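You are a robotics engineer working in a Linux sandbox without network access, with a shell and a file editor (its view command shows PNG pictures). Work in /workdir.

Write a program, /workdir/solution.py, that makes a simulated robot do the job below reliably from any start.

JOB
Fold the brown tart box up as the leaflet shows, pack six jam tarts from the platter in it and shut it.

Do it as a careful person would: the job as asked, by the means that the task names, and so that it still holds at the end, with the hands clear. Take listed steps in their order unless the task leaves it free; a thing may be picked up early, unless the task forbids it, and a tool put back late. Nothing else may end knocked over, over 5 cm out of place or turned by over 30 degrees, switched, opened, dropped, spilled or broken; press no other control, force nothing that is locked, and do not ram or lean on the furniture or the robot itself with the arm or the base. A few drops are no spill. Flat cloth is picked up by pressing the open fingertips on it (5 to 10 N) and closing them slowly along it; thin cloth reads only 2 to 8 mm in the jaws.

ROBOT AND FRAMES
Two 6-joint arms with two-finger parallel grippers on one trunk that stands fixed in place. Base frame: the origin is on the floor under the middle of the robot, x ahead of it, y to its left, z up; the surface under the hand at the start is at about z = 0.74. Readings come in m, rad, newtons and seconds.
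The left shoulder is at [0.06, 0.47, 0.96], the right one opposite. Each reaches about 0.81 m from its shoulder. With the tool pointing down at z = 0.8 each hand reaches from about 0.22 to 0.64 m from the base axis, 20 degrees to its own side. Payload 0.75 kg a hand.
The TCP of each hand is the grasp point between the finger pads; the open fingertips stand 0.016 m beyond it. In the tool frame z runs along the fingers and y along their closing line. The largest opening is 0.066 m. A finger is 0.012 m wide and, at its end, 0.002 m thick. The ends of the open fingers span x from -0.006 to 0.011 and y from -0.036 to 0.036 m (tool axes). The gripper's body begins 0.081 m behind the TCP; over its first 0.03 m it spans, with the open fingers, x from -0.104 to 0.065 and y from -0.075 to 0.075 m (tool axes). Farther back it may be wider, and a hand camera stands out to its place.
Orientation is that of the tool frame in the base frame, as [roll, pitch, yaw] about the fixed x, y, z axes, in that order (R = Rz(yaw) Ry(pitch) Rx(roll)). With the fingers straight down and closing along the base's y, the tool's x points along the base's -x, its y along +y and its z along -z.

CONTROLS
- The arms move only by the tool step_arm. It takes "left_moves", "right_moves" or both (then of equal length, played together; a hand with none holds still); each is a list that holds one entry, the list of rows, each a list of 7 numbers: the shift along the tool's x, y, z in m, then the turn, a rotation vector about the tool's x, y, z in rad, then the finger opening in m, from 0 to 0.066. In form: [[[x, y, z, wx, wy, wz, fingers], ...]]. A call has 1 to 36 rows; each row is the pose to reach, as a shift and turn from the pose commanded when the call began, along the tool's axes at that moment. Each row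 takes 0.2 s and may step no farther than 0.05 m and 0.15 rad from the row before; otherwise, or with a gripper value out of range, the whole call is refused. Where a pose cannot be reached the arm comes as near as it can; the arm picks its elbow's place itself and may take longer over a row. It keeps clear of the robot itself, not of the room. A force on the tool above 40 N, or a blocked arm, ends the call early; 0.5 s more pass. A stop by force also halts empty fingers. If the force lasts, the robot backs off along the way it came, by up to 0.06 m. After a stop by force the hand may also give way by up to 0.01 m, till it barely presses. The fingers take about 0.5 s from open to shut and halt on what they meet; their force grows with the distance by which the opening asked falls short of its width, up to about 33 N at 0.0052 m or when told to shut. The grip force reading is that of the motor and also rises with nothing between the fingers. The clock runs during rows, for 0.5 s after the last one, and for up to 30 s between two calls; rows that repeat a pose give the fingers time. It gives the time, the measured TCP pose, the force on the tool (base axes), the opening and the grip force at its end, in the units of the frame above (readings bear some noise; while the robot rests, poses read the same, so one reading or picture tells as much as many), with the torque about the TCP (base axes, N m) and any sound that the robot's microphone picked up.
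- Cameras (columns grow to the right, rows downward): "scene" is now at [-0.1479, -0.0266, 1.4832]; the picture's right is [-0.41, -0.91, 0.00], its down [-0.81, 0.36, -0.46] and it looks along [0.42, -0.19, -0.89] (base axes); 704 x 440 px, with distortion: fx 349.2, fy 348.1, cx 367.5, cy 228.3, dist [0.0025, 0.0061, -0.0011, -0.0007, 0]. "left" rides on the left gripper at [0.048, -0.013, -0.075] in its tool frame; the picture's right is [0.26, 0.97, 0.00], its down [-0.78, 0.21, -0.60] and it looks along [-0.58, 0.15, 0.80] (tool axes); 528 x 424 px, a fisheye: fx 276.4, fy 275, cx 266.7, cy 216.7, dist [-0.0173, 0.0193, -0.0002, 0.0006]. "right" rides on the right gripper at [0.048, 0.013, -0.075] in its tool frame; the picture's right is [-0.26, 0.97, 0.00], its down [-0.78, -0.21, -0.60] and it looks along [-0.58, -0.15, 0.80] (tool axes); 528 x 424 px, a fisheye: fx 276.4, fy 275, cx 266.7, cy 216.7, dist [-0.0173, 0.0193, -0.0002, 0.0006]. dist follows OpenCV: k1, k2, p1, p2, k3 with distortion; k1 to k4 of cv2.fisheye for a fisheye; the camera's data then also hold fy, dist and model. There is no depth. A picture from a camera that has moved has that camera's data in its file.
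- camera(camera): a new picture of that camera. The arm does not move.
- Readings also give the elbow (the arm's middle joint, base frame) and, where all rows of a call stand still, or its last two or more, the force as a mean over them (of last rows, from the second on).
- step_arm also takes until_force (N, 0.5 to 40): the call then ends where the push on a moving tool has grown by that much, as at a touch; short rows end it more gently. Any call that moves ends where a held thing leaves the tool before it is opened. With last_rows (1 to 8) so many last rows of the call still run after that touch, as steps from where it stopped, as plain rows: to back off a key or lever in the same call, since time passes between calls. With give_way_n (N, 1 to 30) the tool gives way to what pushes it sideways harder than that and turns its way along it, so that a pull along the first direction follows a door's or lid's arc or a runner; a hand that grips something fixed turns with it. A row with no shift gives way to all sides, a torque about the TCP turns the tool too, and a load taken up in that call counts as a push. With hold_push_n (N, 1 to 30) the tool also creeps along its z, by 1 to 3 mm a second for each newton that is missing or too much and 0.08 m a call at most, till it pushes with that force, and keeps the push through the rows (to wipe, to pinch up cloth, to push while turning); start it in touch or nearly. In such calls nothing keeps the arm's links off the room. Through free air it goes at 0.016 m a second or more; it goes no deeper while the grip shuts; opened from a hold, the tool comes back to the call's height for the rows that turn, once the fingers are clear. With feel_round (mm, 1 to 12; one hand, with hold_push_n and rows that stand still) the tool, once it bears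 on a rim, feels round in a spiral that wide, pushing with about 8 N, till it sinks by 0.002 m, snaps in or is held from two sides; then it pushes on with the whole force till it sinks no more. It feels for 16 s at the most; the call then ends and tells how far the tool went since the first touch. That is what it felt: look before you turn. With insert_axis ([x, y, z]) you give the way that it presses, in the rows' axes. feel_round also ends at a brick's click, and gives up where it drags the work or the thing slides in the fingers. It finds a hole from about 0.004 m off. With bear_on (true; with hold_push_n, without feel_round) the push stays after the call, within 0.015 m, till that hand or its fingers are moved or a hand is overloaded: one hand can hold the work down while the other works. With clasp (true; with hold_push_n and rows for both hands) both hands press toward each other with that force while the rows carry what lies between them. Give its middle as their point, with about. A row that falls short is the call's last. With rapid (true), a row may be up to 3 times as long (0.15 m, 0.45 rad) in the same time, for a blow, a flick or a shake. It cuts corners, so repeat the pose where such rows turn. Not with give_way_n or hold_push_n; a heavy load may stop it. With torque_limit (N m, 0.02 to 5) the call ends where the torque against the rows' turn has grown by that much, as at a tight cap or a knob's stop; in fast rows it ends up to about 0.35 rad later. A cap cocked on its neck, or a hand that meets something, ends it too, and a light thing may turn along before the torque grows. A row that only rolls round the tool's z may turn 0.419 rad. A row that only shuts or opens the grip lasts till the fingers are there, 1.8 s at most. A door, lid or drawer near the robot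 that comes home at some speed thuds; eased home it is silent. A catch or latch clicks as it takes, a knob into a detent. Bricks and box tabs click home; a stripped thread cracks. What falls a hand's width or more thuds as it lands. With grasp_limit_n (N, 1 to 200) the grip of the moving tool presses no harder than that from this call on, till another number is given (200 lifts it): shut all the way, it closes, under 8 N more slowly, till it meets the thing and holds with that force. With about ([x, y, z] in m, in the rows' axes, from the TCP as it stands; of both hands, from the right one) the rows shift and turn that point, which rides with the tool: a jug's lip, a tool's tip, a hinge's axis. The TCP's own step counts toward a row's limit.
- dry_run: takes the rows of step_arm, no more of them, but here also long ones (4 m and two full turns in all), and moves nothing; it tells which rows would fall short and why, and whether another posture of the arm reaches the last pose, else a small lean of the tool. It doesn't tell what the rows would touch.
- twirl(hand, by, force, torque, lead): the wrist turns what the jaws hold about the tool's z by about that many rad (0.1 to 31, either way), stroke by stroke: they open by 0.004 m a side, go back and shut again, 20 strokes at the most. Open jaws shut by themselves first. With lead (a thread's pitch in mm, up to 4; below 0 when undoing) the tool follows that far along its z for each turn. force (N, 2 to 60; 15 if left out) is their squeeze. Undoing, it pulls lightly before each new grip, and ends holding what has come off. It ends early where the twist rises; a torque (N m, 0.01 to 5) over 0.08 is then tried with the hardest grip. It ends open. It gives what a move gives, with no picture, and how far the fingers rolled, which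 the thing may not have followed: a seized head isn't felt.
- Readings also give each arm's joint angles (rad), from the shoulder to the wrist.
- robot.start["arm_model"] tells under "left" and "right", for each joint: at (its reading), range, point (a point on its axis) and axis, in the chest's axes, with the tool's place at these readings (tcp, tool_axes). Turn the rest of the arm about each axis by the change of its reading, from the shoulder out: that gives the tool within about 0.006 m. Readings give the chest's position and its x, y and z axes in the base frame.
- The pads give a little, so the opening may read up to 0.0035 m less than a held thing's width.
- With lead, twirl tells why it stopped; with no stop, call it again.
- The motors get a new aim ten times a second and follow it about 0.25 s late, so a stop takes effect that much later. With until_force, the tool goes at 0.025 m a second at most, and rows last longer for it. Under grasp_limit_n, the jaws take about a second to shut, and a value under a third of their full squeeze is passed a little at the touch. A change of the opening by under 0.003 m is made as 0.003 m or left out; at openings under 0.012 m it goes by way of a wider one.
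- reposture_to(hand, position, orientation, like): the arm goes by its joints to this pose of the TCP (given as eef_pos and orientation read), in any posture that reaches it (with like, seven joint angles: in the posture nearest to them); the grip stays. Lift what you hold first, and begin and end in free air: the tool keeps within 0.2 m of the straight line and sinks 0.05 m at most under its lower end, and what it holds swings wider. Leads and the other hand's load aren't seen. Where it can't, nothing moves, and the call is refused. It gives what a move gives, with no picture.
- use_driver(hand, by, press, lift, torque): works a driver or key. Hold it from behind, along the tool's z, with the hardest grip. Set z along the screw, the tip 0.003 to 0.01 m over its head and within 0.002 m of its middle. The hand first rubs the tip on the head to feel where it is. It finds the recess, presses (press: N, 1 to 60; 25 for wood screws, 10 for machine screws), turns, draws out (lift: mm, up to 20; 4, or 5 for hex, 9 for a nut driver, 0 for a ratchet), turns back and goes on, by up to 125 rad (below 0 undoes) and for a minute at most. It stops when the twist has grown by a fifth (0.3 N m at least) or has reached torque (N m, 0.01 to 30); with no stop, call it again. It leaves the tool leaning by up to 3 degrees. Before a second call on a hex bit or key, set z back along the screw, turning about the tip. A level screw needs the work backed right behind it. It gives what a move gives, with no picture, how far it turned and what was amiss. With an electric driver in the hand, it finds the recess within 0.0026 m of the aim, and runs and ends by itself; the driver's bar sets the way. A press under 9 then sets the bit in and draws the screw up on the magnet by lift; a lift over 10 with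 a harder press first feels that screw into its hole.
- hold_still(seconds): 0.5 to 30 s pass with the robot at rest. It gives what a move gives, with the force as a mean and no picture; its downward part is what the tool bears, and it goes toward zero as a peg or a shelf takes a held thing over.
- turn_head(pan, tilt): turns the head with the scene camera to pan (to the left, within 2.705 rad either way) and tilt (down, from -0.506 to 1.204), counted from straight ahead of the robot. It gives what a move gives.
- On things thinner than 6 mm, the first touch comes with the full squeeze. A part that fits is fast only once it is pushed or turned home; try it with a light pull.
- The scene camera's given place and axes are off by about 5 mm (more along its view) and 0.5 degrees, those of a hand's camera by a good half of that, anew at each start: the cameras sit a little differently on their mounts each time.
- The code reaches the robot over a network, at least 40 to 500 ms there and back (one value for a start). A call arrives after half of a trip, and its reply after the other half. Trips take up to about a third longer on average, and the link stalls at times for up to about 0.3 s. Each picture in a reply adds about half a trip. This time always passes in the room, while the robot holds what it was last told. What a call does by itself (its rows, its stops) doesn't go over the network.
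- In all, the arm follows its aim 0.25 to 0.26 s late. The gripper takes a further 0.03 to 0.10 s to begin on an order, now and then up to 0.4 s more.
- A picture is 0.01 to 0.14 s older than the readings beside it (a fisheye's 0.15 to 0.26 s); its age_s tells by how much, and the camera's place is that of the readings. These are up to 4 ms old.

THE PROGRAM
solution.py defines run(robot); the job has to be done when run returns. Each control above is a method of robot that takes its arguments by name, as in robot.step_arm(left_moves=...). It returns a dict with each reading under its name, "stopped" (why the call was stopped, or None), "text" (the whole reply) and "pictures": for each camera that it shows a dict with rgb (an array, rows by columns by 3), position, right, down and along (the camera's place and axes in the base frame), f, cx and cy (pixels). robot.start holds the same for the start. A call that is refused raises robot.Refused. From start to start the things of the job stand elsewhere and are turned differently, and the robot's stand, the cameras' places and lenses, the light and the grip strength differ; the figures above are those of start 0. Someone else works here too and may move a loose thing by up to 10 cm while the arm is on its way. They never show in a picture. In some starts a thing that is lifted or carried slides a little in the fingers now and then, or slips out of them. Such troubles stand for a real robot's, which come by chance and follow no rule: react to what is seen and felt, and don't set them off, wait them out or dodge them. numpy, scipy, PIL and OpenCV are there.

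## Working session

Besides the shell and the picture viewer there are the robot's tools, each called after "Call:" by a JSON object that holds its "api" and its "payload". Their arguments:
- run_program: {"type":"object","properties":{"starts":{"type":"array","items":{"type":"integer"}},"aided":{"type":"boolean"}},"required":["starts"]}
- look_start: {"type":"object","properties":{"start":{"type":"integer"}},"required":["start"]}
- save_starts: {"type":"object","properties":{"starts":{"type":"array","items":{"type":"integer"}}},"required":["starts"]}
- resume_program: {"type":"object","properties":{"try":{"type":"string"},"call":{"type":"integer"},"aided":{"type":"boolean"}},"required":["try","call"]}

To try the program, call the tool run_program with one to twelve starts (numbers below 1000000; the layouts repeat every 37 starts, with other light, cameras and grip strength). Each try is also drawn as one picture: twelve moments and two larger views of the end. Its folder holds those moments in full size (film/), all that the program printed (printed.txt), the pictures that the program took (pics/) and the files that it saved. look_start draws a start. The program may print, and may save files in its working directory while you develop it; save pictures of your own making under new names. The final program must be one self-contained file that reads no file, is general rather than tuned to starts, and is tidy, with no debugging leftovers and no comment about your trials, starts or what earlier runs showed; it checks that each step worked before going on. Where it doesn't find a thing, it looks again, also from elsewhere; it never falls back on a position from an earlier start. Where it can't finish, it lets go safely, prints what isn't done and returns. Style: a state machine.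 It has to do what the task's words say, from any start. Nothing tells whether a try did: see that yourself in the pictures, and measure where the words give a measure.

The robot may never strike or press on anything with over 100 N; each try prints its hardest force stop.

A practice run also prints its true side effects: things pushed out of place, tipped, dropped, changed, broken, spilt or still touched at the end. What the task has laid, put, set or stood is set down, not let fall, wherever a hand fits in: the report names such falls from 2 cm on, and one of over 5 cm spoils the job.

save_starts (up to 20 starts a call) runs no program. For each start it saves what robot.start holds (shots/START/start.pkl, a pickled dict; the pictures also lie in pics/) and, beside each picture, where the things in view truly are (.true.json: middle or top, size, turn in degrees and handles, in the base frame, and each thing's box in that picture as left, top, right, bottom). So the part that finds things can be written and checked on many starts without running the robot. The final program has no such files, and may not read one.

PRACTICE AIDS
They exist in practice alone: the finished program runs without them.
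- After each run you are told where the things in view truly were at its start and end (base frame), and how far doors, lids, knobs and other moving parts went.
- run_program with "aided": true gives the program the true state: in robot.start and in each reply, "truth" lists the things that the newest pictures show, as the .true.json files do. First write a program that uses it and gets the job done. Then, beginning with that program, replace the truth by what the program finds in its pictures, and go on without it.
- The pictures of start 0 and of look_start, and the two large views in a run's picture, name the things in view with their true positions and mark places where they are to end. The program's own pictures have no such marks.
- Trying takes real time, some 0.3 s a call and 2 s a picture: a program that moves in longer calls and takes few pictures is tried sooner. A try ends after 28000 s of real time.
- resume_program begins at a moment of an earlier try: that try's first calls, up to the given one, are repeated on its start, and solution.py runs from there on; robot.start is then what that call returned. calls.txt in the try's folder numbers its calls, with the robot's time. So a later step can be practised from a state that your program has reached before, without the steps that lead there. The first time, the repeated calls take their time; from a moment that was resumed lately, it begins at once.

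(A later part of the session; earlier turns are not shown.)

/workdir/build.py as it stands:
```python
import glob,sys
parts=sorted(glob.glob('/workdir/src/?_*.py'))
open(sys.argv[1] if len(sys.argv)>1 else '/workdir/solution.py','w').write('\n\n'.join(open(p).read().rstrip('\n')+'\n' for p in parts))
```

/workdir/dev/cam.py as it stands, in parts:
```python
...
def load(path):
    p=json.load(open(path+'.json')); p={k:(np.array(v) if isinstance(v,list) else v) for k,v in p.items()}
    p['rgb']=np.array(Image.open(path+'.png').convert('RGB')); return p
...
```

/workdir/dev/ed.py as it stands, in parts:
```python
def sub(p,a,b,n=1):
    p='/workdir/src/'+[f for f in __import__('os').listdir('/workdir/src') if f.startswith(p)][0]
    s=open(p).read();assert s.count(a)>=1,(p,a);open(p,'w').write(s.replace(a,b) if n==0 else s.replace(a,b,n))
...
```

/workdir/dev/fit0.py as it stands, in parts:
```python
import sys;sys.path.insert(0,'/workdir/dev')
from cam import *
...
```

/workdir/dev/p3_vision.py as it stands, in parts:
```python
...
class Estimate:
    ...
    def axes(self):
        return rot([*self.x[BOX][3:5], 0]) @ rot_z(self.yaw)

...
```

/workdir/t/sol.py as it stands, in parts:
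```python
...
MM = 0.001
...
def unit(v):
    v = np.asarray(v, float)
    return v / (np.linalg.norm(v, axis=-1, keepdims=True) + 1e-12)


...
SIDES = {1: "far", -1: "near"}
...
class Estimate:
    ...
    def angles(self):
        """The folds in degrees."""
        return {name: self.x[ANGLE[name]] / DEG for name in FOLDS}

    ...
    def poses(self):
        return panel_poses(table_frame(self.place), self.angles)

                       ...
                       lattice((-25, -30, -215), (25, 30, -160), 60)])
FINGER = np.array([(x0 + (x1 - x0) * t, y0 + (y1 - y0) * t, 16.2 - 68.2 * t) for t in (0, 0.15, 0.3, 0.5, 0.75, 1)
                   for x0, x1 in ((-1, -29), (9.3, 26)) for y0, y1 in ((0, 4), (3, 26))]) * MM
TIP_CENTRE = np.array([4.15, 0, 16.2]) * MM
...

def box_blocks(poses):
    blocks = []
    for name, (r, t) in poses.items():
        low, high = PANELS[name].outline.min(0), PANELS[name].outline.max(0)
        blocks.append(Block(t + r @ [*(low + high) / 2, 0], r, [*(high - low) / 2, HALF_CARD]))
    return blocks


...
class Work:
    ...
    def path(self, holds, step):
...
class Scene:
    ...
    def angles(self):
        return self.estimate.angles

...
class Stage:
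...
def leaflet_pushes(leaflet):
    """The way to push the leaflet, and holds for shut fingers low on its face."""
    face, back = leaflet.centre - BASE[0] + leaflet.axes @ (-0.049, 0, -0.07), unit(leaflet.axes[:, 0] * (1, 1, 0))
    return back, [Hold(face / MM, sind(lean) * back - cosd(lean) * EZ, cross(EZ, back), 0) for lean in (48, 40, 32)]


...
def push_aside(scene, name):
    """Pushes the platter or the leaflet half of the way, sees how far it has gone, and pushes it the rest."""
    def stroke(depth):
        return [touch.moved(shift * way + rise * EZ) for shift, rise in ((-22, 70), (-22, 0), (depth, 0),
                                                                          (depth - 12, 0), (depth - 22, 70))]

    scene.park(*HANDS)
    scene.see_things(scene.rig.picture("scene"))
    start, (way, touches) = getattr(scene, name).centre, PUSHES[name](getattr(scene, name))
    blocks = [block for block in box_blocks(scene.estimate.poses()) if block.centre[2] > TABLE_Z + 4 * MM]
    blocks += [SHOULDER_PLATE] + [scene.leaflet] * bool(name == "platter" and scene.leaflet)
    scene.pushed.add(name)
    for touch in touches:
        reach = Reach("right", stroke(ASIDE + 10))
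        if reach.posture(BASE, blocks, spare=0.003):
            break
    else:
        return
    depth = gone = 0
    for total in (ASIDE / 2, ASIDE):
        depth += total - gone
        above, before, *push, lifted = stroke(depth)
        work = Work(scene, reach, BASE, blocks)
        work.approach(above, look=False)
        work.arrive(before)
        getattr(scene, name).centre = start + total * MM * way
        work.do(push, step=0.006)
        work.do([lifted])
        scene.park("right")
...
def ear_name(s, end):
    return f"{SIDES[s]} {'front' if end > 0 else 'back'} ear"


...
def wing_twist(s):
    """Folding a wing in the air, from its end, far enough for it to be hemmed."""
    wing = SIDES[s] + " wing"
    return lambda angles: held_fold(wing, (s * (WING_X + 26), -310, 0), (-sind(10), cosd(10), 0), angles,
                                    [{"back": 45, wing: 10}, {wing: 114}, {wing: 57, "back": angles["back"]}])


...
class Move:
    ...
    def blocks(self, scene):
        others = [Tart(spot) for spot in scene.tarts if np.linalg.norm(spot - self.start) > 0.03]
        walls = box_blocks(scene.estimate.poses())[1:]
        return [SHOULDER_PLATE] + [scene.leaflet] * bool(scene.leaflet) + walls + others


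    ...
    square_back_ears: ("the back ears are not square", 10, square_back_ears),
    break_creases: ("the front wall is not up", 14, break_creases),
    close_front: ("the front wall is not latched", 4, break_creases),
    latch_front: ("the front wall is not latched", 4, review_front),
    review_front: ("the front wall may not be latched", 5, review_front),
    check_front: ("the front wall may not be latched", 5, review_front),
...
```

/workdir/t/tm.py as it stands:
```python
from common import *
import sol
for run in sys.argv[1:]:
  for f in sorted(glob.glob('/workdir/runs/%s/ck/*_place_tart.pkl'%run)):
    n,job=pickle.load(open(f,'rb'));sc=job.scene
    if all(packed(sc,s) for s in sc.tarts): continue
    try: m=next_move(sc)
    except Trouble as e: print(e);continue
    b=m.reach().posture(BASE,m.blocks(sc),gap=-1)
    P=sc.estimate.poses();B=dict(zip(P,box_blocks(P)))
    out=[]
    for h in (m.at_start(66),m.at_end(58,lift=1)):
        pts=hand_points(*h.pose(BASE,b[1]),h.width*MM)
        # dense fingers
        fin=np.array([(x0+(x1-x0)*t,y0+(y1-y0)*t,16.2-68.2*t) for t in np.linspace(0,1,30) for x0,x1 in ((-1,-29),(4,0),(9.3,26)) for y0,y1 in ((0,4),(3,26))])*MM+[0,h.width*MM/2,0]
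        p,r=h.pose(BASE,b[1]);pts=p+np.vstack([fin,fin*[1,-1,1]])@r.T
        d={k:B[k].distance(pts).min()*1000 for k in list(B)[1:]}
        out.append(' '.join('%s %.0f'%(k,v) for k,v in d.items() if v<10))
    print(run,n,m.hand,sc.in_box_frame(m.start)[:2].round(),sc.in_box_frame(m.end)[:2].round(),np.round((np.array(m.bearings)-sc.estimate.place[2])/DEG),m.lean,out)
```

```bash
cd /workdir; cat src/k_tray.py
```

```text
# ---------------------------------------------------------------- the side walls and their ears

def ear_name(s, end):
    return f"{SIDES[s]} {'front' if end > 0 else 'back'} ear"


def pinch_seam(s, end, kind):
    """Where a flat flap is pinched up: an ear, the side wall by that ear's edge, or by its own edge."""
    ear, inset = (56.1, 5.5) if end > 0 else (51.4, 8)
    return {"ear": (Seam(s * 114, end * EAR_Y, end * EY, ear), inset),
            "lever": (Seam(s * SIDE_X, end * 106, s * EX, 41.6), 12),
            "wall": (Seam(s * SIDE_X, end * 70, s * EX, 43.5), 12)}[kind]


def pinch_reach(s, end, kind):
    seam, inset = pinch_seam(s, end, kind)
    return Reach("right", [seam.hold(-inset, z, lean, min(66, seam.length + inset + 5))
                           for z, lean in ((70, 0), (3.5, -3), (3.5, 20), (3.5, 40))])


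def pinch_up(scene, s, end, kind):
    """One fingertip pins the card inside a crease; the other pad takes the flap's edge and rolls it up."""
    (seam, inset), fold = pinch_seam(s, end, kind), ear_name(s, end) if kind == "ear" else SIDES[s] + " side"
    squeeze, most = (5 if kind == "ear" else 10), (40 if kind == "wall" else 38)

    def pinned(lean, width, grip=None, push=PIN, z=3.5):
        return seam.hold(-inset, z, lean, min(66, width), grip=grip, push=push)

    work = Work(scene, pinch_reach(s, end, kind))
    work.approach(pinned(0, seam.length + inset + 5, push=0, z=70))
    angle = scene.angles[fold]
    span = inset + seam.length * cosd(angle) + 1.5 * sind(angle)
    lean = -1.8 / (span + 5) / DEG
    work.arrive(pinned(lean, span + 5, push=0, z=7))
    scene.expect({ear_name(s, end): (scene.angles[ear_name(s, end)], 5), fold: (angle + 13, 9)})
    work.do([pinned(lean, span + 5, push=0, z=4)] + [pinned(lean, span + 5)] * 3
            + [pinned(lean, span, span - 8)] * 6, squeeze, rest=0)
    held = work.width
    kept = work.do([pinned(a, held - max(a, 0) * 0.08, held - 11) for a in steps(lean, 24, 3.5)], squeeze, rest=0)
    held, lean = work.width, 24
    if kept:
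        kept = work.do([pinned(a, held - (a - 24) * 0.15, held - 12) for a in steps(24, most, 4)], 5)
        held, lean = work.width, most
    if kept:
        inset = (seam.origin - work.fingertip(-1)) @ seam.out
        work.do([pinned(a, held, held - 9, 0.7 * PIN) for a in steps(most, most - 20, 6)], 5, rest=0)
        lean = most - 20
    work.do([pinned(lean, held + 3, push=PIN / 2), pinned(lean, held + 6, push=0, z=6),
             pinned(lean, held + 12, push=0, z=15), pinned(lean, held + 12, push=0, z=65)], 5, rest=2)
    scene.look("right", 6 * MM)


def wall_seam(s, end):
    return Seam(s * SIDE_X, end * EAR_Y, s * EX, 43.5)


def crease_reach(s, end):
    seam = wall_seam(s, end)
    return Reach("right", [seam.hold(-3, 70, 0, 52), seam.hold(-3, 5, 0, 52), seam.on_flap(115, 20),
                           seam.on_flap(137, 15)])


def crease_side(scene, s, end, most=137):
    """Clamps a raised side wall across its ear's hinge and folds it far over, so that it stays up."""
    seam, fold = wall_seam(s, end), SIDES[s] + " side"
    work = Work(scene, crease_reach(s, end))
    work.approach(seam.hold(-3, 70, 0, 52))
    angle = scene.angles[fold]
    wide, radius = seam.length * cosd(angle) + 14, max(seam.length * (1 - sind(angle)), 14)
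    work.arrive(seam.hold(-3, 5.5, 0, wide))
    scene.expect({fold: (angle + 10, 12), ear_name(s, end): (10, 8)})
    if work.clamp([seam.hold(-3 + 1.5 * t, 5.5 + (radius - 5.5) * t * t, 0, wide + (3 - wide) * t,
                             grip=max(0, wide - (3 + wide) * t)) for t in steps(0, 1, 1 / 8)]):
        radius = work.fingertip()[2] - 8.5
        scene.expect({fold: (72, 6)})
        work.do([seam.on_flap(a, radius) for a in [*steps(90, most - 6, 5), most - 6, *steps(most - 6, most, 2)]])
        work.do([seam.on_flap(a, radius + 5) for a in steps(most, 82, 6.5)], rest=0)
    work.let_go(26, 60)
    scene.look("right", 8 * MM)


# The sweeping fingertip's way round a corner, inward of the side wall and beyond its end, and the hand's lean.
SWEEP = ((-24, 7, 4), (-17, 16, 4), (-9, 23, 4), (0, 27, 4), (9, 27, 4), (17, 23, 5), (24, 16, 5), (29, 8, 6),
         (32, 0, 7), (34, -7, 8), (35, -13, 9), (35, -18, 10), (34, -22, 11))
SWEEP_BACK = ((33, -10, 9), (31, 4, 7), (29, 18, 6), (27, 30, 5))


def corner_hold(s, end, inward, beyond, lean, z=3.5, push=PIN, out=0.0):
    """One fingertip pins the floor near a corner; the other stands as from a pair of compasses.

    Both keep farther `out` while the second is outside a side wall that stands low."""
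    span = np.array([-s * (inward - 30 + out * np.interp(inward, (-20, 15), (0, 1))), end * (beyond + 30), 0.0])
    seam = Seam(s * (SIDE_X - 30 + out), end * (EAR_Y - 30), unit(span))
    return seam.hold(0, z, lean, min(66, np.linalg.norm(span)), push=push)


def sweep_reach(s, end):
    return Reach("right", [corner_hold(s, end, *SWEEP[0], z=80)] + [corner_hold(s, end, *key) for key in SWEEP[::3]])


def sweep_ear(scene, s, end):
    """Sweeps an ear round its hinge into the box."""
    def hold(key, z=3.5, push=0):
        return corner_hold(s, end, *key, z, push, np.clip(43.5 * cosd(scene.angles[side]) - 16, 0, 12))

    work, side = Work(scene, sweep_reach(s, end)), SIDES[s] + " side"
    work.approach(hold(SWEEP[0], 80))
    work.arrive(hold(SWEEP[0], 8))
    scene.expect({ear_name(s, end): (62, 12), side: (scene.angles[side], 4)})
    work.do([hold(SWEEP[0], 4)] + [hold(key, push=PIN - 2) for key in SWEEP[:1] + SWEEP + SWEEP[-1:] * 3]
            + [hold(key, push=PIN / 2) for key in SWEEP_BACK], rest=0)
    work.do([hold(SWEEP_BACK[-1], z) for z in (6, 80)], rest=2)
    scene.look("right", 5 * MM)


def pin_reach(lean, bearing, y=125):
    """The left fingertips on the flat front wall, leaning toward their shoulder."""
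    way = np.r_[heading(bearing), 0]
    pin = Hold((0, y, 3.5), -(cosd(lean) * EZ + sind(lean) * way), cross(way, EZ), 10, push=PIN)
    return Reach("left", [pin.drawn_back(80), pin])


PIN_FRONT = Choice(pin_reach, list(itertools.product((18, 26, 34, 42), (120, 100, 140))))


def hold_box_down(scene, reach):
    """Has the left hand press on the box, and keep pressing while the right one works."""
    if scene.steady and scene.steady[1] == scene.rig.stops and scene.steady[0].arm.force[2] > 8:
        return
    scene.let_box_go()
    if clearance("left", [scene.rig.arms["left"].true_joints], OPEN, [TABLE], scene.other_arm("left"))[0] < 0.05 \
            or not reach.posture(scene.frame, scene.obstacles, scene.other_arm("left"), gap=0.03):
        scene.park("right")
    work, hold = Work(scene, reach), reach.holds[-1]
    work.approach(reach.holds[0])
    work.arrive(hold.moved(7 * EZ).but(push=0))
    work.do([hold.moved(2 * EZ).but(push=0), hold.but(push=hold.push / 2), hold, hold])
    scene.steady = (work, scene.rig.stops)
    if abs(work.fingertip()[2] - hold.middle[2]) > 6:
        raise Trouble("the left hand doesn't bear on the box")


def vee_hold(s, ear, extra=0):
    """The fingers astride a back corner, one on the side wall and one on the ear."""
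    side, name = SIDES[s] + " side", ear_name(s, -1)
    poses = panel_poses((np.zeros(3), np.eye(3)), {side: 88, name: ear})
    a, b, apex = (poses[panel][1] / MM + poses[panel][0] @ (s * (SIDE_X + 26), y - EAR_Y, -1.5)
                  for panel, y in ((side, 34), (name, -34), (side, 0)))
    up = poses[side][0] @ (s * EX)
    across = cross(up, unit(b - a))
    return Hold((a + b) / 2 + 10 * across * np.sign(across @ (apex - a)), -up, b - a,
                min(66, np.linalg.norm(b - a) + extra))


def vee_entry(s, side, ear):
    return vee_hold(s, ear, 6).moved((s * (43.5 * cosd(side) + 7), -8, 0))


def squeeze_reach(s):
    first = vee_entry(s, 71, 63)
    return Reach("right", [first.drawn_back(55), first] + [vee_hold(s, ear) for ear in (66, 120, 165)])


def squeeze_ear(scene, s, most):
    """Squeezes a back ear against its side wall, so that it stays square and the back wall can pass it."""
    side, name = SIDES[s] + " side", ear_name(s, -1)
    work = Work(scene, squeeze_reach(s))
    work.approach(vee_entry(s, scene.angles[side], scene.angles[name]).drawn_back(55))
    ear = scene.angles[name]
    first = vee_entry(s, scene.angles[side], ear)
    work.arrive(first)
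    scene.expect({name: (87, 8), side: (scene.angles[side], 4)})
    work.do([first.moved(-s * 10 * EX)] + [vee_hold(s, a, -2) for a in steps(ear, 115, 5)]
            + [vee_hold(s, a, np.interp(a, (140, most), (-2, 0))) for a in steps(115, most, 5)], rest=2)
    work.do([vee_hold(s, a) for a in steps(most, 85, 8)] + [first, first.drawn_back(55)], rest=2)
    scene.look("right", 3 * MM)


def side_reaches(s, end):
    return [pinch_reach(s, end, kind) for kind in ("ear", "lever", "wall")] + [crease_reach(s, end)]


EAR_REACHES = [PIN_FRONT] + [squeeze_reach(s) for s in SIDES] + [sweep_reach(s, end) for s in SIDES for end in (1, -1)]

# ---------------------------------------------------------------- breaking the long creases

def tipped_forward(s, lean, angle, side=76):
    """The fingers on a side wall of the tipped box.  It turns between them, so that they stay nearly upright."""
    hold = side_hold(s, side, -40, np.interp(angle, (0, 50), (lean, -30)), 27).swung((0, FRONT_Y, 1.5), -EX, angle)
    return hold.moved(10 * hold.axes[:, 2])


def front_crease_reach(s, lean):
    first = tipped_forward(s, lean, 0).opened(28)
    return Reach("right", [first.drawn_back(50), first] + [tipped_forward(s, lean, a) for a in (26, 52)])


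FRONT_CREASE = Choice(front_crease_reach, ((-1, 5), (-1, -8), (1, -10), (1, -25)))
PIN_CREASE = Choice(pin_reach, [(lean, bearing, 118) for bearing in (112, 97) for lean in (28, 35, 42)])


def break_front_crease(scene, most=52):
    """Tips the box up by a side wall while the front wall is held down, so that this then stands off the table."""
    hold_box_down(scene, PIN_CREASE.pick(scene)[1])
    (s, lean), reach = FRONT_CREASE.pick(scene)
    work, side = Work(scene, reach), SIDES[s] + " side"
    first = tipped_forward(s, lean, 0, min(76, scene.angles[side] + 8))
    work.approach(first.opened(28).drawn_back(50))
    work.arrive(first.opened(28))
    work.take_card(first)
    scene.expect({"front": (20, 9), "top": (2, 3), side: (scene.angles[side], 3),
                  **{ear_name(k, 1): (scene.angles[ear_name(k, 1)], 4) for k in SIDES}})
    work.carry([tipped_forward(s, lean, a) for a in [*steps(0, most, 4), most, *steps(most, 24, 5)]], 14)
    scene.let_box_go()
    work.carry([tipped_forward(s, lean, a) for a in steps(24, 0, 4)] + [first], 14)
    work.let_go(28, 50)
    scene.park("left")
    scene.look("right", 6 * MM)


def curl_holds(front, most=118, out=20):
    """From astride the raised front flap: clamping its inner wall and folding that over on the table."""
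    seam, slant = Seam(-30, FRONT_Y, EY), front + out
    crease, down, up = seam.point(0, 1.5) + 49.8 * seam.toward(front), seam.point(49.8, 1.5), seam.point(46, 14)
    wide, radius = 37.3 * cosd(slant) + 5 * sind(slant) + 9, 39.3 - 37.3 * sind(slant)
    along, closing = -seam.toward(90 - out), seam.toward(-out)
    start = crease + 4 * seam.toward(front) + 3.5 * seam.toward(front + 90)
    end = crease - radius * along - 1.5 * closing
    clamp = [Hold(start + (end - start) * t * t, along, closing, wide + (3 - wide) * t, -1,
                  grip=max(0, wide - (3 + wide) * t)) for t in np.linspace(0, 1, 8)]
    fold = ([seam.on_flap(90 - out + (10 + out) * t, radius, crease + (down - crease) * t, push=12 * t)
             for t in steps(0, 1, 1 / 6)]
            + [seam.on_flap(a, radius, down, push=12) for a in [100, 100, *steps(100, most, 5), most, most]])
    back = [seam.on_flap(most + (105 - most) * t, radius, down + (up - down) * t * t) for t in steps(0, 1, 1 / 6)]
    return clamp, fold, back


def curl_reach():
    clamp, fold, _ = curl_holds(24)
    return Reach("right", [clamp[0].drawn_back(50), clamp[0], fold[3], fold[-1]])


def curl_inner_wall(scene):
    work = Work(scene, curl_reach())
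    work.approach(curl_holds(scene.angles["front"])[0][0].drawn_back(50))
    clamp, fold, back = curl_holds(scene.angles["front"])
    work.arrive(clamp[0])
    scene.expect({"front": (15, 5), "top": (1, 2), "inner": (50, 14)})
    if work.clamp(clamp[1:]):
        work.do(fold + back, rest=0)
    work.let_go(22, 65)
    scene.look("right", 8 * MM)


def tipped_back(ear, angle, side=80):
    hold = on_panel("near front ear", {"near side": side, "near front ear": ear}, (-SIDE_X - 18, EAR_Y + 30, 0),
                    (cosd(12), -sind(12), 0), push=np.interp(angle, (68, 82), (0, 16)))
    return hold.swung((0, BACK_Y, 1.5), EX, angle).moved(np.interp(angle, (0, 15, 65, 80), (0, 2, 2, 0)) * EZ)


def back_crease_reach():
    first = tipped_back(63, 0, 71).opened(24)
    return Reach("right", [first.drawn_back(70), first, tipped_back(63, 46), tipped_back(63, 92)])


def break_back_crease(scene, most=92):
    """Tips the tray up over its back crease by a front ear, so that the lid stands off the table."""
    def first():
        return tipped_back(scene.angles["near front ear"], 0, scene.angles["near side"])

    work = Work(scene, back_crease_reach())
    work.approach(first().opened(24).drawn_back(70))
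    ear = scene.angles["near front ear"]
    work.do([first().opened(24)], rest=0)
    work.take_card(first())
    scene.expect({"back": (24, 9), "lid": (-1, 4), "near front ear": (ear, 4),
                  "near side": (scene.angles["near side"], 4)})
    work.carry([tipped_back(ear, a) for a in [*steps(0, most, 5), most, most, *steps(most, 0, 6)]])
    work.let_go()
    scene.look("right", 8 * MM)
```

```bash
cd /workdir; cat lg.sh; ls runs | tail -50 | tr '\n' ' '; echo; grep -n "== " runs/151_start2/log.txt | head -5; N=60 W=260 ./lg.sh "151_start2" "== fold_lid" | head -70
```

```text
#!/bin/bash
# lg.sh RUNGLOB [from-pattern] : compact log
for d in runs/$1; do echo "#### $d"; awk -v p="${2:-.}" '$0~p{f=1} f' $d/log.txt | sed -E 's/ +/ /g; s/\[ /[/g; s/\. / /g; s/\.\]/]/g; s/ miss//' | cut -c1-${W:-200} | grep -v "${X:-@@@}" | head -${N:-200}; done
138_start5 139_start5 140_start5 141_start14 141_start27 141_start3 141_start9 142_start23 142_start3 142_start35 142_start9 143_start0 143_start14 143_start27 143_start30 143_start33 143_start9 144_start33 145_start0 145_start19 145_start33 145_start34 146_start1 147_start10 147_start11 147_start12 147_start13 147_start19 147_start2 147_start33 147_start34 147_start4 147_start6 147_start7 147_start8 148_start8 149_start8 150_start8 151_start15 151_start16 151_start17 151_start18 151_start2 151_start20 151_start21 151_start22 151_start33 151_start5 151_start6 151_start8 
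1:   0    0.0 == survey
3:   6    8.4 == learn_right_arm
21:  41   55.0 == raise_sides
31:  53   73.7 == raise_sides
41:  68   94.6 == raise_sides
#### runs/151_start2
 456 729.9 == fold_lid
 456 729.9 > move_box [390 -155 -0]
 461 740.9 fit sr [99 98] at [422 -201.2 -13.4] err [9 2.8 0.6] fro89/89 top85/84 inn94/95 bac20/21 lid-3 fs89/89 ffe89/90 fbe84/85 ns89/89 nfe89 nbe93/93
 461 740.9 fit sr [99 98] at [422 -201.3 -13.4] err [9 2.7 0.6] fro89/89 top85/84 inn110/95* bac20/21 lid-3 fs89/89 ffe89/90 fbe84/85 ns89/89 nfe89 nbe93/93
 462 744.0 do r slide_box 1691 [-2.4 -1.2 0.7] w 25.7/26 sq 0 F [-0 -1 1]
 466 748.8 do r take_card 1365 [-0.1 0.9 0.6] w 1.8/0 sq 33 F [1 1 -0]
 467 750.6 do r slide_box 1694 [1.3 1.3 0.3] w 1.8/0 sq 33 F [-4 -4 2]
 468 753.0 do r let_go 1372 [0.5 0.9 2.6] w 25.7/26 sq 0 F [-0 0 -2]
 470 753.0 fit sr [100 97] at [393 -155 0.3] err [9 3 0.3] fro89/89 top85/84 inn94/95 bac20/21 lid-3 fs89/89 ffe89/90 fbe84/85 ns89 nfe89 nbe92/93
 470 753.0 > hold_box_down
 473 758.9 fit sl [100 100] at [391.3 -155.6 0.3] err [7.3 2.4 0.3] fro89/89 top85/84 inn94/95 bac20/21 lid-3 fs89/89 ffe89/90 fbe84/85 ns89/89 nfe89/90 nbe92/93
 474 761.0 do l hold_box_down 1948 [-2.1 -0.2 -1.1] w 66.0/64 sq 0 F [-4 3 2]
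 479 766.9 do l hold_box_down 1949 [-1.2 0.5 0.1] w 65.8/64 sq 0 F [-4 5 19]
 479 766.9 > fold_by_grip
 482 772.6 fit sr [100 64] at [391.6 -155.7 0.4] err [7.6 2.3 0.4] fro89/90 top85/84 inn94/95 bac20 lid-3/-3 fs89/89 ffe89/90 fbe84 ns89/89 nfe89 nbe92
 482 772.6 fit sr [100 64] at [391.5 -155.5 0.4] err [7.5 2.5 0.4] fro89/90 top85/84 inn94/95 bac20 lid-3/-3 fs89/89 ffe89/90 fbe82 ns89/89 nfe89 nbe92
 483 775.6 do r fold_by_grip 2341 [0.1 0 1.8] w 28.9/28 sq 0 F [5 -2 -3]
 485 778.5 do r take_card 1365 [0.4 0.4 -0.6] w 1.8/0 sq 33 F [-4 1 2]
 487 788.1 do r fold_by_grip 2344 [0.6 -0.3 -0 ] w 1.8/0 sq 33 F [-4 2 1]
 488 790.6 do r let_go 1372 [2.1 -0.6 -0 ] w 27.8/28 sq 0 F [-4 2 1]
 490 790.6 fit sr [100 79] at [392.4 -157 0.5] err [8.4 2 0.5] fro89/89 top84/84 inn94/95 bac20 fs89/89 ffe89 fbe84 fw53/55 ns89/89 nfe89 nbe92
 490 790.6 == fold_lid
 490 790.6 PRINT Trying again, as there is no room to work on the box.
 495 828.3 fit s [100] at [390.4 -155.9 0.1] err [6.4 4.1 0.1] fro89/89 top84/84 inn94/95 bac21 fs89/89 ffe89 fbe84 fw53/55 ns88/89 nfe89 nbe92
 495 828.3 == fold_lid
 495 828.3 > hold_box_down
 498 830.0 fit sl [100 100] at [390.9 -156.5 0.1] err [6.9 3.5 0.1] fro89/89 top84/84 inn94/95 bac21 fs89/89 ffe87 fbe83 fw53/55 ns88/89 nfe87 nbe92
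 499 832.4 do l hold_box_down 1948 [-1.2 0.3 -1.7] w 66.0/64 sq 0 F [-3 4 0]
 504 838.1 do l hold_box_down 1949 [-0.2 1 -0.1] w 65.7/64 sq 0 F [-3 3 20]
 504 838.1 > fold_by_grip
 507 843.4 fit sr [100 77] at [390.9 -157.1 -0 ] err [6.9 2.9 -0 ] fro89/90 top84/84 inn94/95 bac20 fs89/89 ffe87 fbe83 fw54 ns88/89 nfe87 nbe92
 507 843.4 fit sr [100 77] at [390.8 -157.1 -0 ] err [6.8 2.9 -0 ] fro89/90 top84/84 inn94/95 bac20 fs89/89 ffe87 fbe83 fw54 ns88/89 nfe87 nbe92
 508 846.5 do r fold_by_grip 2341 [1.7 -1.3 0.2] w 27.8/28 sq 0 F [0 -1 2]
 512 851.4 do r take_card 1365 [-1 0.3 -0.8] w 1.8/0 sq 33 F [2 -4 2]
 514 861.0 do r fold_by_grip 2344 [-0.7 0.6 1.2] w 1.8/0 sq 33 F [-1 1 2]
 515 863.4 do r let_go 1372 [-0.9 0.7 -0.4] w 27.8/28 sq 0 F [-1 2 1]
 517 863.4 fit sr [100 72] at [390.6 -158.1 0.3] err [6.6 1.9 0.3] fro89/90 top84/84 inn94/95 bac22 lid-3/-3 fla-14/-14 fs89/89 ffe87 fbe83 fw54 ns88/89 nfe87 nbe93 nw51/54
 517 863.4 fit sr [100 72] at [390.6 -158.1 0.2] err [6.6 1.9 0.2] fro89/90 top84/84 inn94/95 bac22 lid-3/-3 fla-14/-14 fs89/89 ffe87 fbe83 fw48 ns88/89 nfe87 nbe93 nw51/54
 517 863.4 == fold_lid
 517 863.4 > hold_box_down
 517 863.4 > fold_by_grip
 520 870.7 fit sr [100 89] at [390.4 -158.3 0.4] err [6.4 1.7 0.4] fro89/90 top84/84 inn94/95 bac22 lid-3/-3 fla-15/-14 fs89/89 ffe87 fbe83 fw54/55 ns88/89 nfe87 nbe93 nw50
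 521 872.7 do r fold_by_grip 2341 [-1.5 0 1.2] w 27.8/28 sq 0 F [2 -2 -3]
 523 875.6 do r take_card 1365 [0.3 -0.5 -1.3] w 1.8/0 sq 33 F [-3 1 2]
 525 884.2 do r fold_by_grip 2344 [0.7 -0 0.5] w 1.8/0 sq 33 F [-1 1 1]
 526 886.7 do r let_go 1372 [-1.3 -0.5 0.4] w 27.8/28 sq 0 F [-0 0 -2]
 528 886.7 fit sr [100 79] at [391.8 -157.8 -0.2] err [7.8 3.2 -0.2] fro89/90 top83/84 inn94/95 bac13 fla46/48 fs89/89 ffe87/90 fbe83 fw54/55 ns88/89 nfe87/90 nbe93 nw50
 528 886.7 == fold_lid
 528 886.7 > hold_box_down
 528 886.7 > hem_wing 1
 531 892.6 fit sr [100 91] at [392 -159.4 0 ] err [8 1.6 0 ] fro89/90 top83/84 inn94/95 bac12 fla48 fs89 ffe87/90 fbe83 fw54/55 ns88/89 nfe87/90 nbe93 nw50
 532 896.3 do r hem_wing 2369 [-1.1 -0.4 0.3] w 65.8/66 sq 0 F [-1 -1 2]
 533 904.0 do r hem_wing 2371 [0.5 -0.8 0.9] w 15.6/16 sq 0 F [1 -2 17]
 534 909.0 do r hem_wing 2374 [0.2 1 -0.7] w 60.3/60 sq 0 F [-0 0 -1]
 536 909.0 fit sr [99 100] at [391.9 -158.9 0.1] err [7.9 2.1 0.1] fro89/90 top83/84 inn94/95 fla48 fs89/89 ffe87/90 fbe82 fw89/89 ns88/89 nfe87/90 nbe93 nw50
 536 909.0 == fold_lid
 536 909.0 > hold_box_down
 536 909.0 > hem_wing -1
 539 912.4 fit sr [96 92] at [390.4 -159.8 0.6] err [6.4 1.2 0.6] fro89/90 top82/84 inn94/95 fla48 fs89/89 ffe87/90 fbe83 fw89 ns88/89 nfe87/90 nbe92 nw51/54
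 540 916.0 do r hem_wing 2369 [-0.8 -1.3 -0.3] w 66.0/66 sq 0 F [0 1 1]
```

```bash
cd /workdir; for d in runs/147_* runs/151_* runs/145_* runs/143_*; do echo -n "$d: "; awk '/== close_front/{if(!a){a=1; print prev}} /== fold_lid/{if(!f){f=1}} f==1&&/fit/{print; f=2} /fit/{prev=$0}' $d/log.txt | grep -o "bac[-0-9/]*\|lid[-0-9/]*" | tr '\n' ' '; echo; done
```

```text
runs/147_start10: bac26 bac24/23 
runs/147_start11: bac24 bac24/23 
runs/147_start12: bac25 bac24/23 
runs/147_start13: bac25 bac24/24 
runs/147_start19: bac25 bac24/23 
runs/147_start2: 
runs/147_start33: 
runs/147_start34: bac25 bac24/23 
runs/147_start4: bac25 bac24/23 
runs/147_start6: 
runs/147_start7: bac26 bac24/23 
runs/147_start8: 
runs/151_start15: bac25 bac23/22 
runs/151_start16: bac25 bac24/23 
runs/151_start17: 
runs/151_start18: bac25 bac24/24 
runs/151_start2: bac25 bac20/21 lid-3 
runs/151_start20: bac26 bac24/23 
runs/151_start21: bac24 bac23/24 
runs/151_start22: bac26 lid-3 bac22/22 
runs/151_start33: bac26 
runs/151_start5: bac25 bac24/22 
runs/151_start6: bac25 bac24/23 
runs/151_start8: bac24 bac21/22 
runs/145_start0: bac23 bac23/22 
runs/145_start19: 
runs/145_start33: bac26 bac23/5 
runs/145_start34: 
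runs/143_start0: 
runs/143_start14: bac26 bac25/24 
runs/143_start27: bac25 bac24/23 
runs/143_start30: bac24 bac23/23 
runs/143_start33: 
runs/143_start9: bac25 bac24/23 
```

```bash
cd /workdir; cat dev/ed.py; python - <<'E'
import sys
sys.path.insert(0,'/workdir/dev'); from ed import *
sub('g','''for t in (0, 0.15, 0.3, 0.5, 0.75, 1)
''','''for t in np.linspace(0, 1, 11)
''')
sub('g','''def box_blocks(poses):
    blocks = []''','''def box_blocks(poses, margin=0.0):
    blocks = []''')
sub('g','''r, [*(high - low) / 2, HALF_CARD]))''','''r, np.r_[(high - low) / 2, HALF_CARD] + margin))''')
sub('n','''        walls = box_blocks(scene.estimate.poses())[1:]
''','''        poses = scene.estimate.poses()
        walls = box_blocks(poses)[1:] + box_blocks({s: poses[ear_name(s, -1)] for s in SIDES}, 5 * MM)
''')
sub('m','''[{"back": 45, wing: 10}, {wing: 114}, {wing: 57, "back": angles["back"]}])''','''[{"back": 45, wing: 10}, {wing: 114}, {wing: 57, "back": max(angles["back"], 26)}])''')
sub('j','''    """The way to push the leaflet, and holds for shut fingers low on its face."""
    face, back = leaflet.centre - BASE[0] + leaflet.axes @ (-0.049, 0, -0.07), unit(leaflet.axes[:, 0] * (1, 1, 0))
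''','''    """The way to push the leaflet, and holds for shut fingers low on its face, toward the end nearer to the box."""
    face, back = leaflet.centre - BASE[0] + leaflet.axes @ (-0.049, 0.07, -0.07), unit(leaflet.axes[:, 0] * (1, 1, 0))
''')
sub('j','stroke(ASIDE + 10)','stroke(ASIDE + 20)')
sub('j','for total in (ASIDE / 2, ASIDE):','for total in ASIDE * np.array([0.5, 0.85, 1]):')
sub('j','''"""Pushes the platter or the leaflet half of the way, sees how far it has gone, and pushes it the rest."""''','''"""Pushes the platter or the leaflet in short strokes, and sees after each how far it has gone."""''')
sub('j','depth += total - gone','depth = min(depth + total - gone, ASIDE + 20)')
sub('o','break_creases: ("the front wall is not up", 14,','break_creases: ("the front wall is not up", 22,')
sub('o','close_front: ("the front wall is not latched", 4,','close_front: ("the front wall is not latched", 9,')
sub('o','review_front: ("the front wall may not be latched", 5,','review_front: ("the front wall may not be latched", 6,')
E
cat > /tmp/l.py <<'E'
import pickle,numpy as np
L=pickle.load(open('/workdir/t/layouts.pkl','rb'))
for i,l in (L.items() if isinstance(L,dict) else enumerate(L)):
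    print(i,'box',np.round(l['box'][0],3),round(np.degrees(l['box'][1])),'leaf',np.round(l['leaflet'][0],3),round(np.degrees(l['leaflet'][1])),'plat',np.round(l['platter'][0],3),round(np.degrees(l['platter'][1])))
E
python /tmp/l.py; grep -n "push_aside" -A14 runs/151_start33/log.txt | cut -c1-200 | head -70
```

```text
def sub(p,a,b,n=1):
    p='/workdir/src/'+[f for f in __import__('os').listdir('/workdir/src') if f.startswith(p)][0]
    s=open(p).read();assert s.count(a)>=1,(p,a);open(p,'w').write(s.replace(a,b) if n==0 else s.replace(a,b,n))
def between(p,a,b,new):
    p='/workdir/src/'+[f for f in __import__('os').listdir('/workdir/src') if f.startswith(p)][0]
    s=open(p).read();i=s.index(a);j=s.index(b,i) if b else len(s);open(p,'w').write(s[:i]+new+s[j:])
0 box [ 0.305 -0.299] 0 leaf [ 0.52  -0.364] 1 plat [0.438 0.092] -54
1 box [ 0.371 -0.089] 0 leaf [ 0.63  -0.195] 3 plat [0.494 0.236] -72
2 box [ 0.364 -0.248] 2 leaf [ 0.652 -0.327] -17 plat [0.426 0.164] -75
3 box [ 0.439 -0.214] -7 leaf [ 0.74  -0.266] -1 plat [0.53  0.116] -3
4 box [ 0.413 -0.037] -25 leaf [ 0.656 -0.236] 6 plat [0.382 0.276] 75
5 box [ 0.441 -0.23 ] 10 leaf [ 0.661 -0.156] 9 plat [0.366 0.12 ] 87
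6 box [ 0.374 -0.242] 10 leaf [ 0.65  -0.247] -3 plat [0.382 0.096] 87
7 box [ 0.412 -0.185] -27 leaf [ 0.684 -0.3  ] -1 plat [0.462 0.204] 48
8 box [ 0.434 -0.112] -4 leaf [ 0.634 -0.173] 6 plat [0.446 0.26 ] 18
9 box [ 0.449 -0.116] 17 leaf [ 0.758 -0.221] 1 plat [0.57  0.232] 12
10 box [ 0.401 -0.143] 4 leaf [ 0.62  -0.203] 10 plat [0.406 0.256] 39
11 box [ 0.378 -0.281] -28 leaf [ 0.64  -0.316] 3 plat [0.398 0.136] -15
12 box [ 0.381 -0.302] -34 leaf [ 0.579 -0.323] 0 plat [0.37  0.148] -27
13 box [ 0.477 -0.269] 18 leaf [ 0.738 -0.259] -6 plat [0.402 0.12 ] -24
14 box [ 0.318 -0.251] 8 leaf [ 0.6   -0.296] -10 plat [0.434 0.108] -66
15 box [ 0.397 -0.21 ] 1 leaf [ 0.6   -0.289] 0 plat [0.434 0.152] -24
16 box [ 0.334 -0.12 ] 10 leaf [ 0.62  -0.273] 4 plat [0.43 0.18] 39
17 box [ 0.438 -0.087] -1 leaf [ 0.632 -0.184] -13 plat [0.466 0.248] -66
18 box [ 0.349 -0.063] -7 leaf [ 0.631 -0.211] -8 plat [0.394 0.296] -42
19 box [ 0.352 -0.292] -4 leaf [ 0.648 -0.283] 6 plat [0.374 0.088] -81
20 box [ 0.408 -0.183] -31 leaf [ 0.635 -0.117] -12 plat [0.41  0.192] 57
21 box [ 0.304 -0.181] 5 leaf [ 0.611 -0.339] 1 plat [0.422 0.14 ] 60
22 box [ 0.427 -0.218] 5 leaf [ 0.62  -0.384] -9 plat [0.474 0.112] 75
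23 box [ 0.5   -0.221] 12 leaf [ 0.749 -0.203] -4 plat [0.526 0.216] 72
24 box [ 0.538 -0.243] -8 leaf [ 0.757 -0.354] 2 plat [0.51  0.212] 75
25 box [ 0.36 -0.2 ] 3 leaf [ 0.644 -0.205] -13 plat [0.37 0.16] 45
26 box [ 0.441 -0.124] -27 leaf [ 0.748 -0.075] 0 plat [0.414 0.176] -81
27 box [ 0.338 -0.246] -31 leaf [ 0.648 -0.262] -9 plat [0.37  0.212] -6
28 box [ 0.495 -0.284] 17 leaf [ 0.705 -0.288] 2 plat [0.47  0.152] -39
29 box [ 0.397 -0.112] -23 leaf [ 0.64  -0.178] 3 plat [0.518 0.288] -66
30 box [ 0.443 -0.324] -3 leaf [ 0.623 -0.423] 5 plat [0.394 0.064] -75
31 box [ 0.377 -0.086] -24 leaf [ 0.655 -0.114] 2 plat [0.382 0.268] -84
32 box [ 0.312 -0.268] -31 leaf [ 0.615 -0.26 ] 9 plat [0.366 0.164] -27
33 box [ 0.311 -0.258] -21 leaf [ 0.492 -0.386] -6 plat [0.394 0.12 ] 39
34 box [ 0.297 -0.303] 6 leaf [ 0.64  -0.191] 5 plat [0.414 0.148] 36
35 box [ 0.487 -0.226] -17 leaf [ 0.794 -0.273] 8 plat [0.558 0.144] -51
36 box [ 0.422 -0.278] -23 leaf [ 0.681 -0.211] 1 plat [0.45  0.108] -75
85:  93  175.8  > push_aside leaflet
86:  97  198.8     do r push_aside 1767 miss [-0.9  3.1 -2.9] w 0.0/0 sq 25 F [-1.  1.  1.]
87: 102  206.7     do r push_aside 1769 miss [ 0.7 -0.1  2.3] w 0.0/0 sq 25 F [ 3.  1. -1.]
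88: 103  208.3     do r push_aside 1770 miss [-0.  -0.3  0.5] w 0.0/0 sq 25 F [-1.  0. -2.]
89: 107  219.0     do r push_aside 1767 miss [-0.5  1.3 -1.9] w 0.0/0 sq 23 F [1. 0. 1.]
90: 112  228.0     do r push_aside 1769 miss [-0.5  0.2 -0.3] w 0.0/0 sq 23 F [ 4.  2. -2.]
91: 113  229.8     do r push_aside 1770 miss [-2.4  2.2 -1.9] w 0.0/0 sq 24 F [ 0. -0. -2.]
92- 116  233.4   fit s [76.] at [ 280.4 -246.5  -21.1] err [-4.6 -3.5 -1.1]  fs72/72 fbe8/6
93- 116  233.4   fit s [76.] at [ 280.5 -246.5  -21.1] err [-4.5 -3.5 -1.1]  fs72/72 fbe8/6 ns-3
94: 116  233.4  > push_aside platter
95: 119  247.3     do r push_aside 1767 miss [-3.4  0.3 -0.9] w 0.0/0 sq 26 F [ 0. -1.  1.]
96: 122  252.8     do r push_aside 1769 miss [1.2 0.8 1.5] w 0.0/0 sq 26 F [ 4.  6. -3.]
97: 123  254.4     do r push_aside 1770 miss [-1.3 -1.8 -1.7] w 0.0/0 sq 26 F [ 2.  3. -2.]
98: 127  266.3     do r push_aside 1767 miss [-4.   2.5 -0. ] w 0.0/0 sq 24 F [0. 1. 1.]
99: 130  272.8     do r push_aside 1769 miss [0.4 0.7 0.7] w 0.0/0 sq 24 F [ 4.  6. -2.]
100: 131  274.4     do r push_aside 1770 miss [-0.1 -1.3 -1. ] w 0.0/0 sq 24 F [ 3.  5. -1.]
101- 134  279.0   fit s [76.] at [ 280.4 -246.5  -21.1] err [-4.6 -3.5 -1.1]  fs72/72 fbe8/6
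102- 134  279.0   fit s [75.] at [ 280.4 -246.5  -21.1] err [-4.6 -3.5 -1.1]  fs72/72 fbe8/6 ns-3
103- 134  279.0  > move_box [ 395.  -210.  -194.7]
104- 137  293.9   fit sr [76. 99.] at [ 280.4 -246.7  -21.2] err [-4.6 -3.7 -1.2]  fs72/72 fbe8/6
105- 137  293.9   fit sr [76. 99.] at [ 280.4 -246.5  -21.2] err [-4.6 -3.5 -1.2]  fs72/72 fbe8/6
106- 138  297.5     do r slide_box 1691 miss [-2.9 -0.8 -1.6] w 45.8/46 sq 0 F [-2. -2.  2.]
107- 143  304.5     do r take_card 1365 miss [1.4 1.6 3.7] w 1.8/0 sq 33 F [-1. -0. -0.]
108- 144  307.5     do r slide_box 1694 miss [ 2.  -0.5  2.7] w 1.8/0 sq 33 F [-4. -3.  3.]
109- 145  310.4     do r let_go 1372 miss [ 1.9 -0.2  1.3] w 45.6/46 sq 0 F [ 3.  3. -1.]
110- 147  310.4   fit sr [99. 97.] at [ 397.1 -210.5  -11.3] err [-3.9 -4.5 -0.3]  fs72/72 fbe8/6
111- 147  310.4   fit sr [99. 97.] at [ 397.1 -210.5  -11.3] err [-3.9 -4.5 -0.3]  fs72/72 fbe8/6
112- 147  310.4  > pinch_up -1 -1 ear
113- 150  316.2   fit sr [100.  99.] at [ 396.9 -210.   -11.3] err [-4.1 -4.  -0.3]  fs72/72 fbe8/6
114- 151  319.3     do r pinch_up 1845 miss [-1.1 -2.2 -1.7] w 64.6/64 sq 0 F [0. 2. 2.]
```

```bash
cd /workdir; cat t/common.py | head -20; awk 'length>120' src/*.py; python build.py t/sol.py; cd t; (timeout 560 python mock.py "[0,5,6,12]" > /tmp/m1.txt 2>&1 &) ; timeout 560 python mock.py "[33,13,19,30]" > /tmp/m2.txt 2>&1; sleep 5; cat /tmp/m1.txt /tmp/m2.txt
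```

```text
import os,sys,pickle,glob,time,json
os.system('python /workdir/build.py /workdir/t/sol.py');sys.path.insert(0,'/workdir/t')
from sol import *
np.set_printoptions(precision=1,suppress=True,linewidth=220)
TN={'left side':'far side','right side':'near side','left front ear':'far front ear','right front ear':'near front ear','left back ear':'far back ear','right back ear':'near back ear','front wall':'front','wall top':'top','inner wall':'inner','back wall':'back','lid':'lid','lid flap':'flap','left lid wing':'far wing','right lid wing':'near wing'}
def overlay(rgb,sight,s=1.5,crop=True):
    p=sight.picture
    if p.camera=='scene': s*=2
    im=cv2.resize(np.array(rgb),None,fx=s,fy=s,interpolation=cv2.INTER_CUBIC)
    for u,m,o in zip(sight.pixels,sight.strength,sight.outline):
        cv2.circle(im,tuple(int(round(a)) for a in (u+.5)*s-.5),1,((0,0,255) if o else (0,255,255)) if m>.15 else (255,255,255) if m==0 else (255,0,0),-1)
    if p.camera=='scene':
        c=(np.median(sight.pixels,0)*s).astype(int);w,h=int(264*s/2),int(212*s/2)
        im=cv2.copyMakeBorder(im,h,h,w,w,0)[c[1]:c[1]+2*h,c[0]:c[0]+2*w][h//2:h//2+h,w//2:w//2+w]
    return im
def grid(ims,cols,out='/tmp/m.png'):
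    h=max(i.shape[0] for i in ims);w=max(i.shape[1] for i in ims);W=np.zeros((h*((len(ims)+cols-1)//cols),w*cols,3),np.uint8)
    for k,i in enumerate(ims): W[h*(k//cols):h*(k//cols)+i.shape[0],w*(k%cols):w*(k%cols)+i.shape[1]]=i
    cv2.imwrite(out,W[...,::-1])
Traceback (most recent call last):
  File "/workdir/t/mock.py", line 84, in <module>
    for i in ids: mock(i,len(ids)==1)
                  ~~~~^^^^^^^^^^^^^^^
  File "/workdir/t/mock.py", line 76, in mock
    try: job.runs[st]+=1;job.state=st(scene)
                                   ~~^^^^^^^
  File "/workdir/t/sol.py", line 2881, in place_tart
    move_tart(scene, next_move(scene))
                     ~~~~~~~~~^^^^^^^
  File "/workdir/t/sol.py", line 2615, in next_move
    move = plan_move(scene, hand, start, free[0], steepest)
  File "/workdir/t/sol.py", line 2588, in plan_move
    best = move.reach().posture(BASE, move.blocks(scene), spare=0.003, gap=0.001)
                                      ~~~~~~~~~~~^^^^^^^
  File "/workdir/t/sol.py", line 2576, in blocks
    walls = box_blocks(poses)[1:] + box_blocks({s: poses[ear_name(s, -1)] for s in SIDES}, 5 * MM)
                                    ~~~~~~~~~~^^^^^^^^^^^^^^^^^^^^^^^^^^^^^^^^^^^^^^^^^^^^^^^^^^^^
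  File "/workdir/t/sol.py", line 1084, in box_blocks
    low, high = PANELS[name].outline.min(0), PANELS[name].outline.max(0)
                ~~~~~~^^^^^^
KeyError: 1
Traceback (most recent call last):
  File "/workdir/t/mock.py", line 84, in <module>
    for i in ids: mock(i,len(ids)==1)
                  ~~~~^^^^^^^^^^^^^^^
  File "/workdir/t/mock.py", line 76, in mock
    try: job.runs[st]+=1;job.state=st(scene)
                                   ~~^^^^^^^
  File "/workdir/t/sol.py", line 2881, in place_tart
    move_tart(scene, next_move(scene))
                     ~~~~~~~~~^^^^^^^
  File "/workdir/t/sol.py", line 2615, in next_move
    move = plan_move(scene, hand, start, free[0], steepest)
  File "/workdir/t/sol.py", line 2588, in plan_move
    best = move.reach().posture(BASE, move.blocks(scene), spare=0.003, gap=0.001)
                                      ~~~~~~~~~~~^^^^^^^
  File "/workdir/t/sol.py", line 2576, in blocks
    walls = box_blocks(poses)[1:] + box_blocks({s: poses[ear_name(s, -1)] for s in SIDES}, 5 * MM)
                                    ~~~~~~~~~~^^^^^^^^^^^^^^^^^^^^^^^^^^^^^^^^^^^^^^^^^^^^^^^^^^^^
  File "/workdir/t/sol.py", line 1084, in box_blocks
    low, high = PANELS[name].outline.min(0), PANELS[name].outline.max(0)
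                ~~~~~~^^^^^^
KeyError: 1
```

```bash
cd /workdir; python - <<'E'
import sys
sys.path.insert(0,'/workdir/dev'); from ed import *
sub('n','''        poses = scene.estimate.poses()
        walls = box_blocks(poses)[1:] + box_blocks({s: poses[ear_name(s, -1)] for s in SIDES}, 5 * MM)
''','''        poses = scene.estimate.poses()
        back_ears = {name: pose for name, pose in poses.items() if name.endswith("back ear")}
        walls = box_blocks(poses)[1:] + box_blocks(back_ears, 5 * MM)
''')
E
python build.py t/sol.py; cd t; (timeout 570 python mock.py "[0,5,6,12]" > /tmp/m1.txt 2>&1 &) ; sleep 3; timeout 565 python mock.py "[33,13,19,30]" > /tmp/m2.txt 2>&1; sleep 5; cat /tmp/m1.txt /tmp/m2.txt
```

```text
0 ok clock 1195 cpu 34 pics 174 tartmoves 9 learn_(290,-254,0) PUSHl[40.  1.] PUSHp[ 0. 40.] raise_(410,-240,-6) fold_e(380,-225,-1) break_(410,-240,-2) break_(410,-275,-3) break_(395,-190,-15) fold_l(375,-155,-0)
5 ok clock 1014 cpu 13 pics 160 tartmoves 7 raise_(425,-210,-6) break_(425,-275,-3) break_(425,-190,-10) fold_l(405,-155,-0)
6 ok clock 1012 cpu 15 pics 164 tartmoves 7 learn_(389,-242,10) raise_(425,-210,-6) break_(425,-275,-3) break_(410,-205,-15) fold_l(405,-155,-0)
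12 ok clock 1061 cpu 15 pics 162 tartmoves 9 learn_(351,-302,-34) raise_(395,-225,4) break_(425,-275,-3) break_(410,-205,-15) fold_l(390,-155,-0)
33 ok clock 1276 cpu 54 pics 180 tartmoves 9 PUSHl[40. -4.] PUSHp[ 0. 40.] raise_(410,-225,-11) fold_e(380,-210,-16) break_(395,-275,-8) close_(386,-190,-14) fold_l(405,-155,-0) fold_l(405,-155,-5) fold_l(375,-155,-5)
13 ok clock 1123 cpu 17 pics 159 tartmoves 10 raise_(410,-255,-6) break_(425,-275,-3) PUSHp[ 0. 40.] break_(425,-190,-10) fold_l(405,-155,-0)
19 ok clock 986 cpu 16 pics 164 tartmoves 6 learn_(352,-247,-4) raise_(425,-225,-6) break_(425,-275,-3) break_(425,-190,-15) fold_l(405,-155,-0)
30 ok clock 1079 cpu 16 pics 161 tartmoves 8 raise_(425,-255,-6) break_(425,-255,3) break_(425,-275,-3) PUSHp[ 0. 40.] break_(425,-190,-5) fold_l(405,-155,-0)
```

```bash
cd /workdir; python - <<'E'
import sys
sys.path.insert(0,'/workdir/dev'); from ed import *
sub('j','''low on its face, toward the end nearer to the box."""''','''low on its face, toward its left end."""''')
E
cd t; python tm.py 151_start5 151_start2 151_start22 2>&1 | cut -c1-220; cd ..; grep -n "slid off" -B14 runs/151_start16/log.txt | sed -E 's/ +/ /g' | cut -c1-220 | head -60
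```

```text
151_start5 511 right [-131.  235.] [ 38. -63.] [-109.  -90.] 10 ['', '']
151_start5 523 right [-131.  235.] [-37. -63.] [-109. -138.] 10 ['', '']
151_start5 537 right [-131.  235.] [38. -3.] [ -90. -114.] 10 ['', '']
151_start5 551 right [-128.  318.] [-37.  -6.] [-99. -90.] 24 ['', 'near side 9']
151_start5 565 left [ 48. 321.] [-37.  54.] [145.  90.] 24 ['', 'top 8 inner 8']
151_start5 580 right [-30.  54.] [38. 54.] [-90. -90.] 0 ['', '']
151_start5 594 left [-45. 320.] [-37.  54.] [114.  90.] 24 ['', 'top 8 inner 8']
151_start2 561 left [124. 294.] [-37.  54.] [117.  90.] 17 ['', 'top 6 inner 5 near front ear 9']
151_start2 575 left [124. 294.] [-37.  54.] [117.  90.] 17 ['', 'top 6 inner 5 near front ear 9']
151_start2 590 right [-32.  54.] [-37. -63.] [-90. -90.] 0 ['', '']
151_start2 602 left [ 45. 272.] [-37.  54.] [113.  90.] 17 ['', 'top 6 inner 5 near front ear 9']
151_start2 615 right [-30.  56.] [35. -3.] [-90. -90.] 0 ['', '']
151_start2 630 left [110. 375.] [-37.  54.] [120.  90.] 17 ['', 'top 6 inner 5 near front ear 9']
151_start2 645 right [-30.  57.] [-37.  -6.] [-90. -90.] 0 ['', '']
151_start2 660 left [ 20. 355.] [-37.  54.] [116.  90.] 17 ['', 'top 6 inner 5 near front ear 9']
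151_start2 672 right [-31.  54.] [38. 54.] [-90. -90.] 0 ['', '']
151_start2 687 left [-63. 334.] [-37.  54.] [111.  90.] 17 ['', 'top 6 inner 5 near front ear 9']
151_start22 573 left [145. 223.] [-37.  54.] [140.  90.] 24 ['', 'top 8 inner 7']
151_start22 587 left [145. 223.] [-37.  54.] [140.  90.] 24 ['', 'top 8 inner 7']
151_start22 602 right [-31.  52.] [-37. -63.] [-90. -90.] 0 ['', '']
151_start22 617 left [167. 307.] [-37.  54.] [148.  90.] 24 ['', 'top 8 inner 7']
151_start22 632 right [-30.  49.] [38. -3.] [-90. -90.] 0 ['', '']
151_start22 647 left [ 61. 240.] [-37.  54.] [136.  90.] 24 ['', 'top 8 inner 7']
151_start22 662 right [-31.  52.] [-37.  -6.] [-90. -90.] 0 ['', '']
151_start22 677 left [ 76. 326.] [-37.  54.] [144.  90.] 24 ['', 'top 8 inner 7']
151_start22 692 right [-30.  53.] [38. 54.] [-90. -90.] 0 ['', '']
151_start22 707 left [ -6. 342.] [-37.  54.] [115.  90.] 24 ['', 'top 8 inner 7']
```

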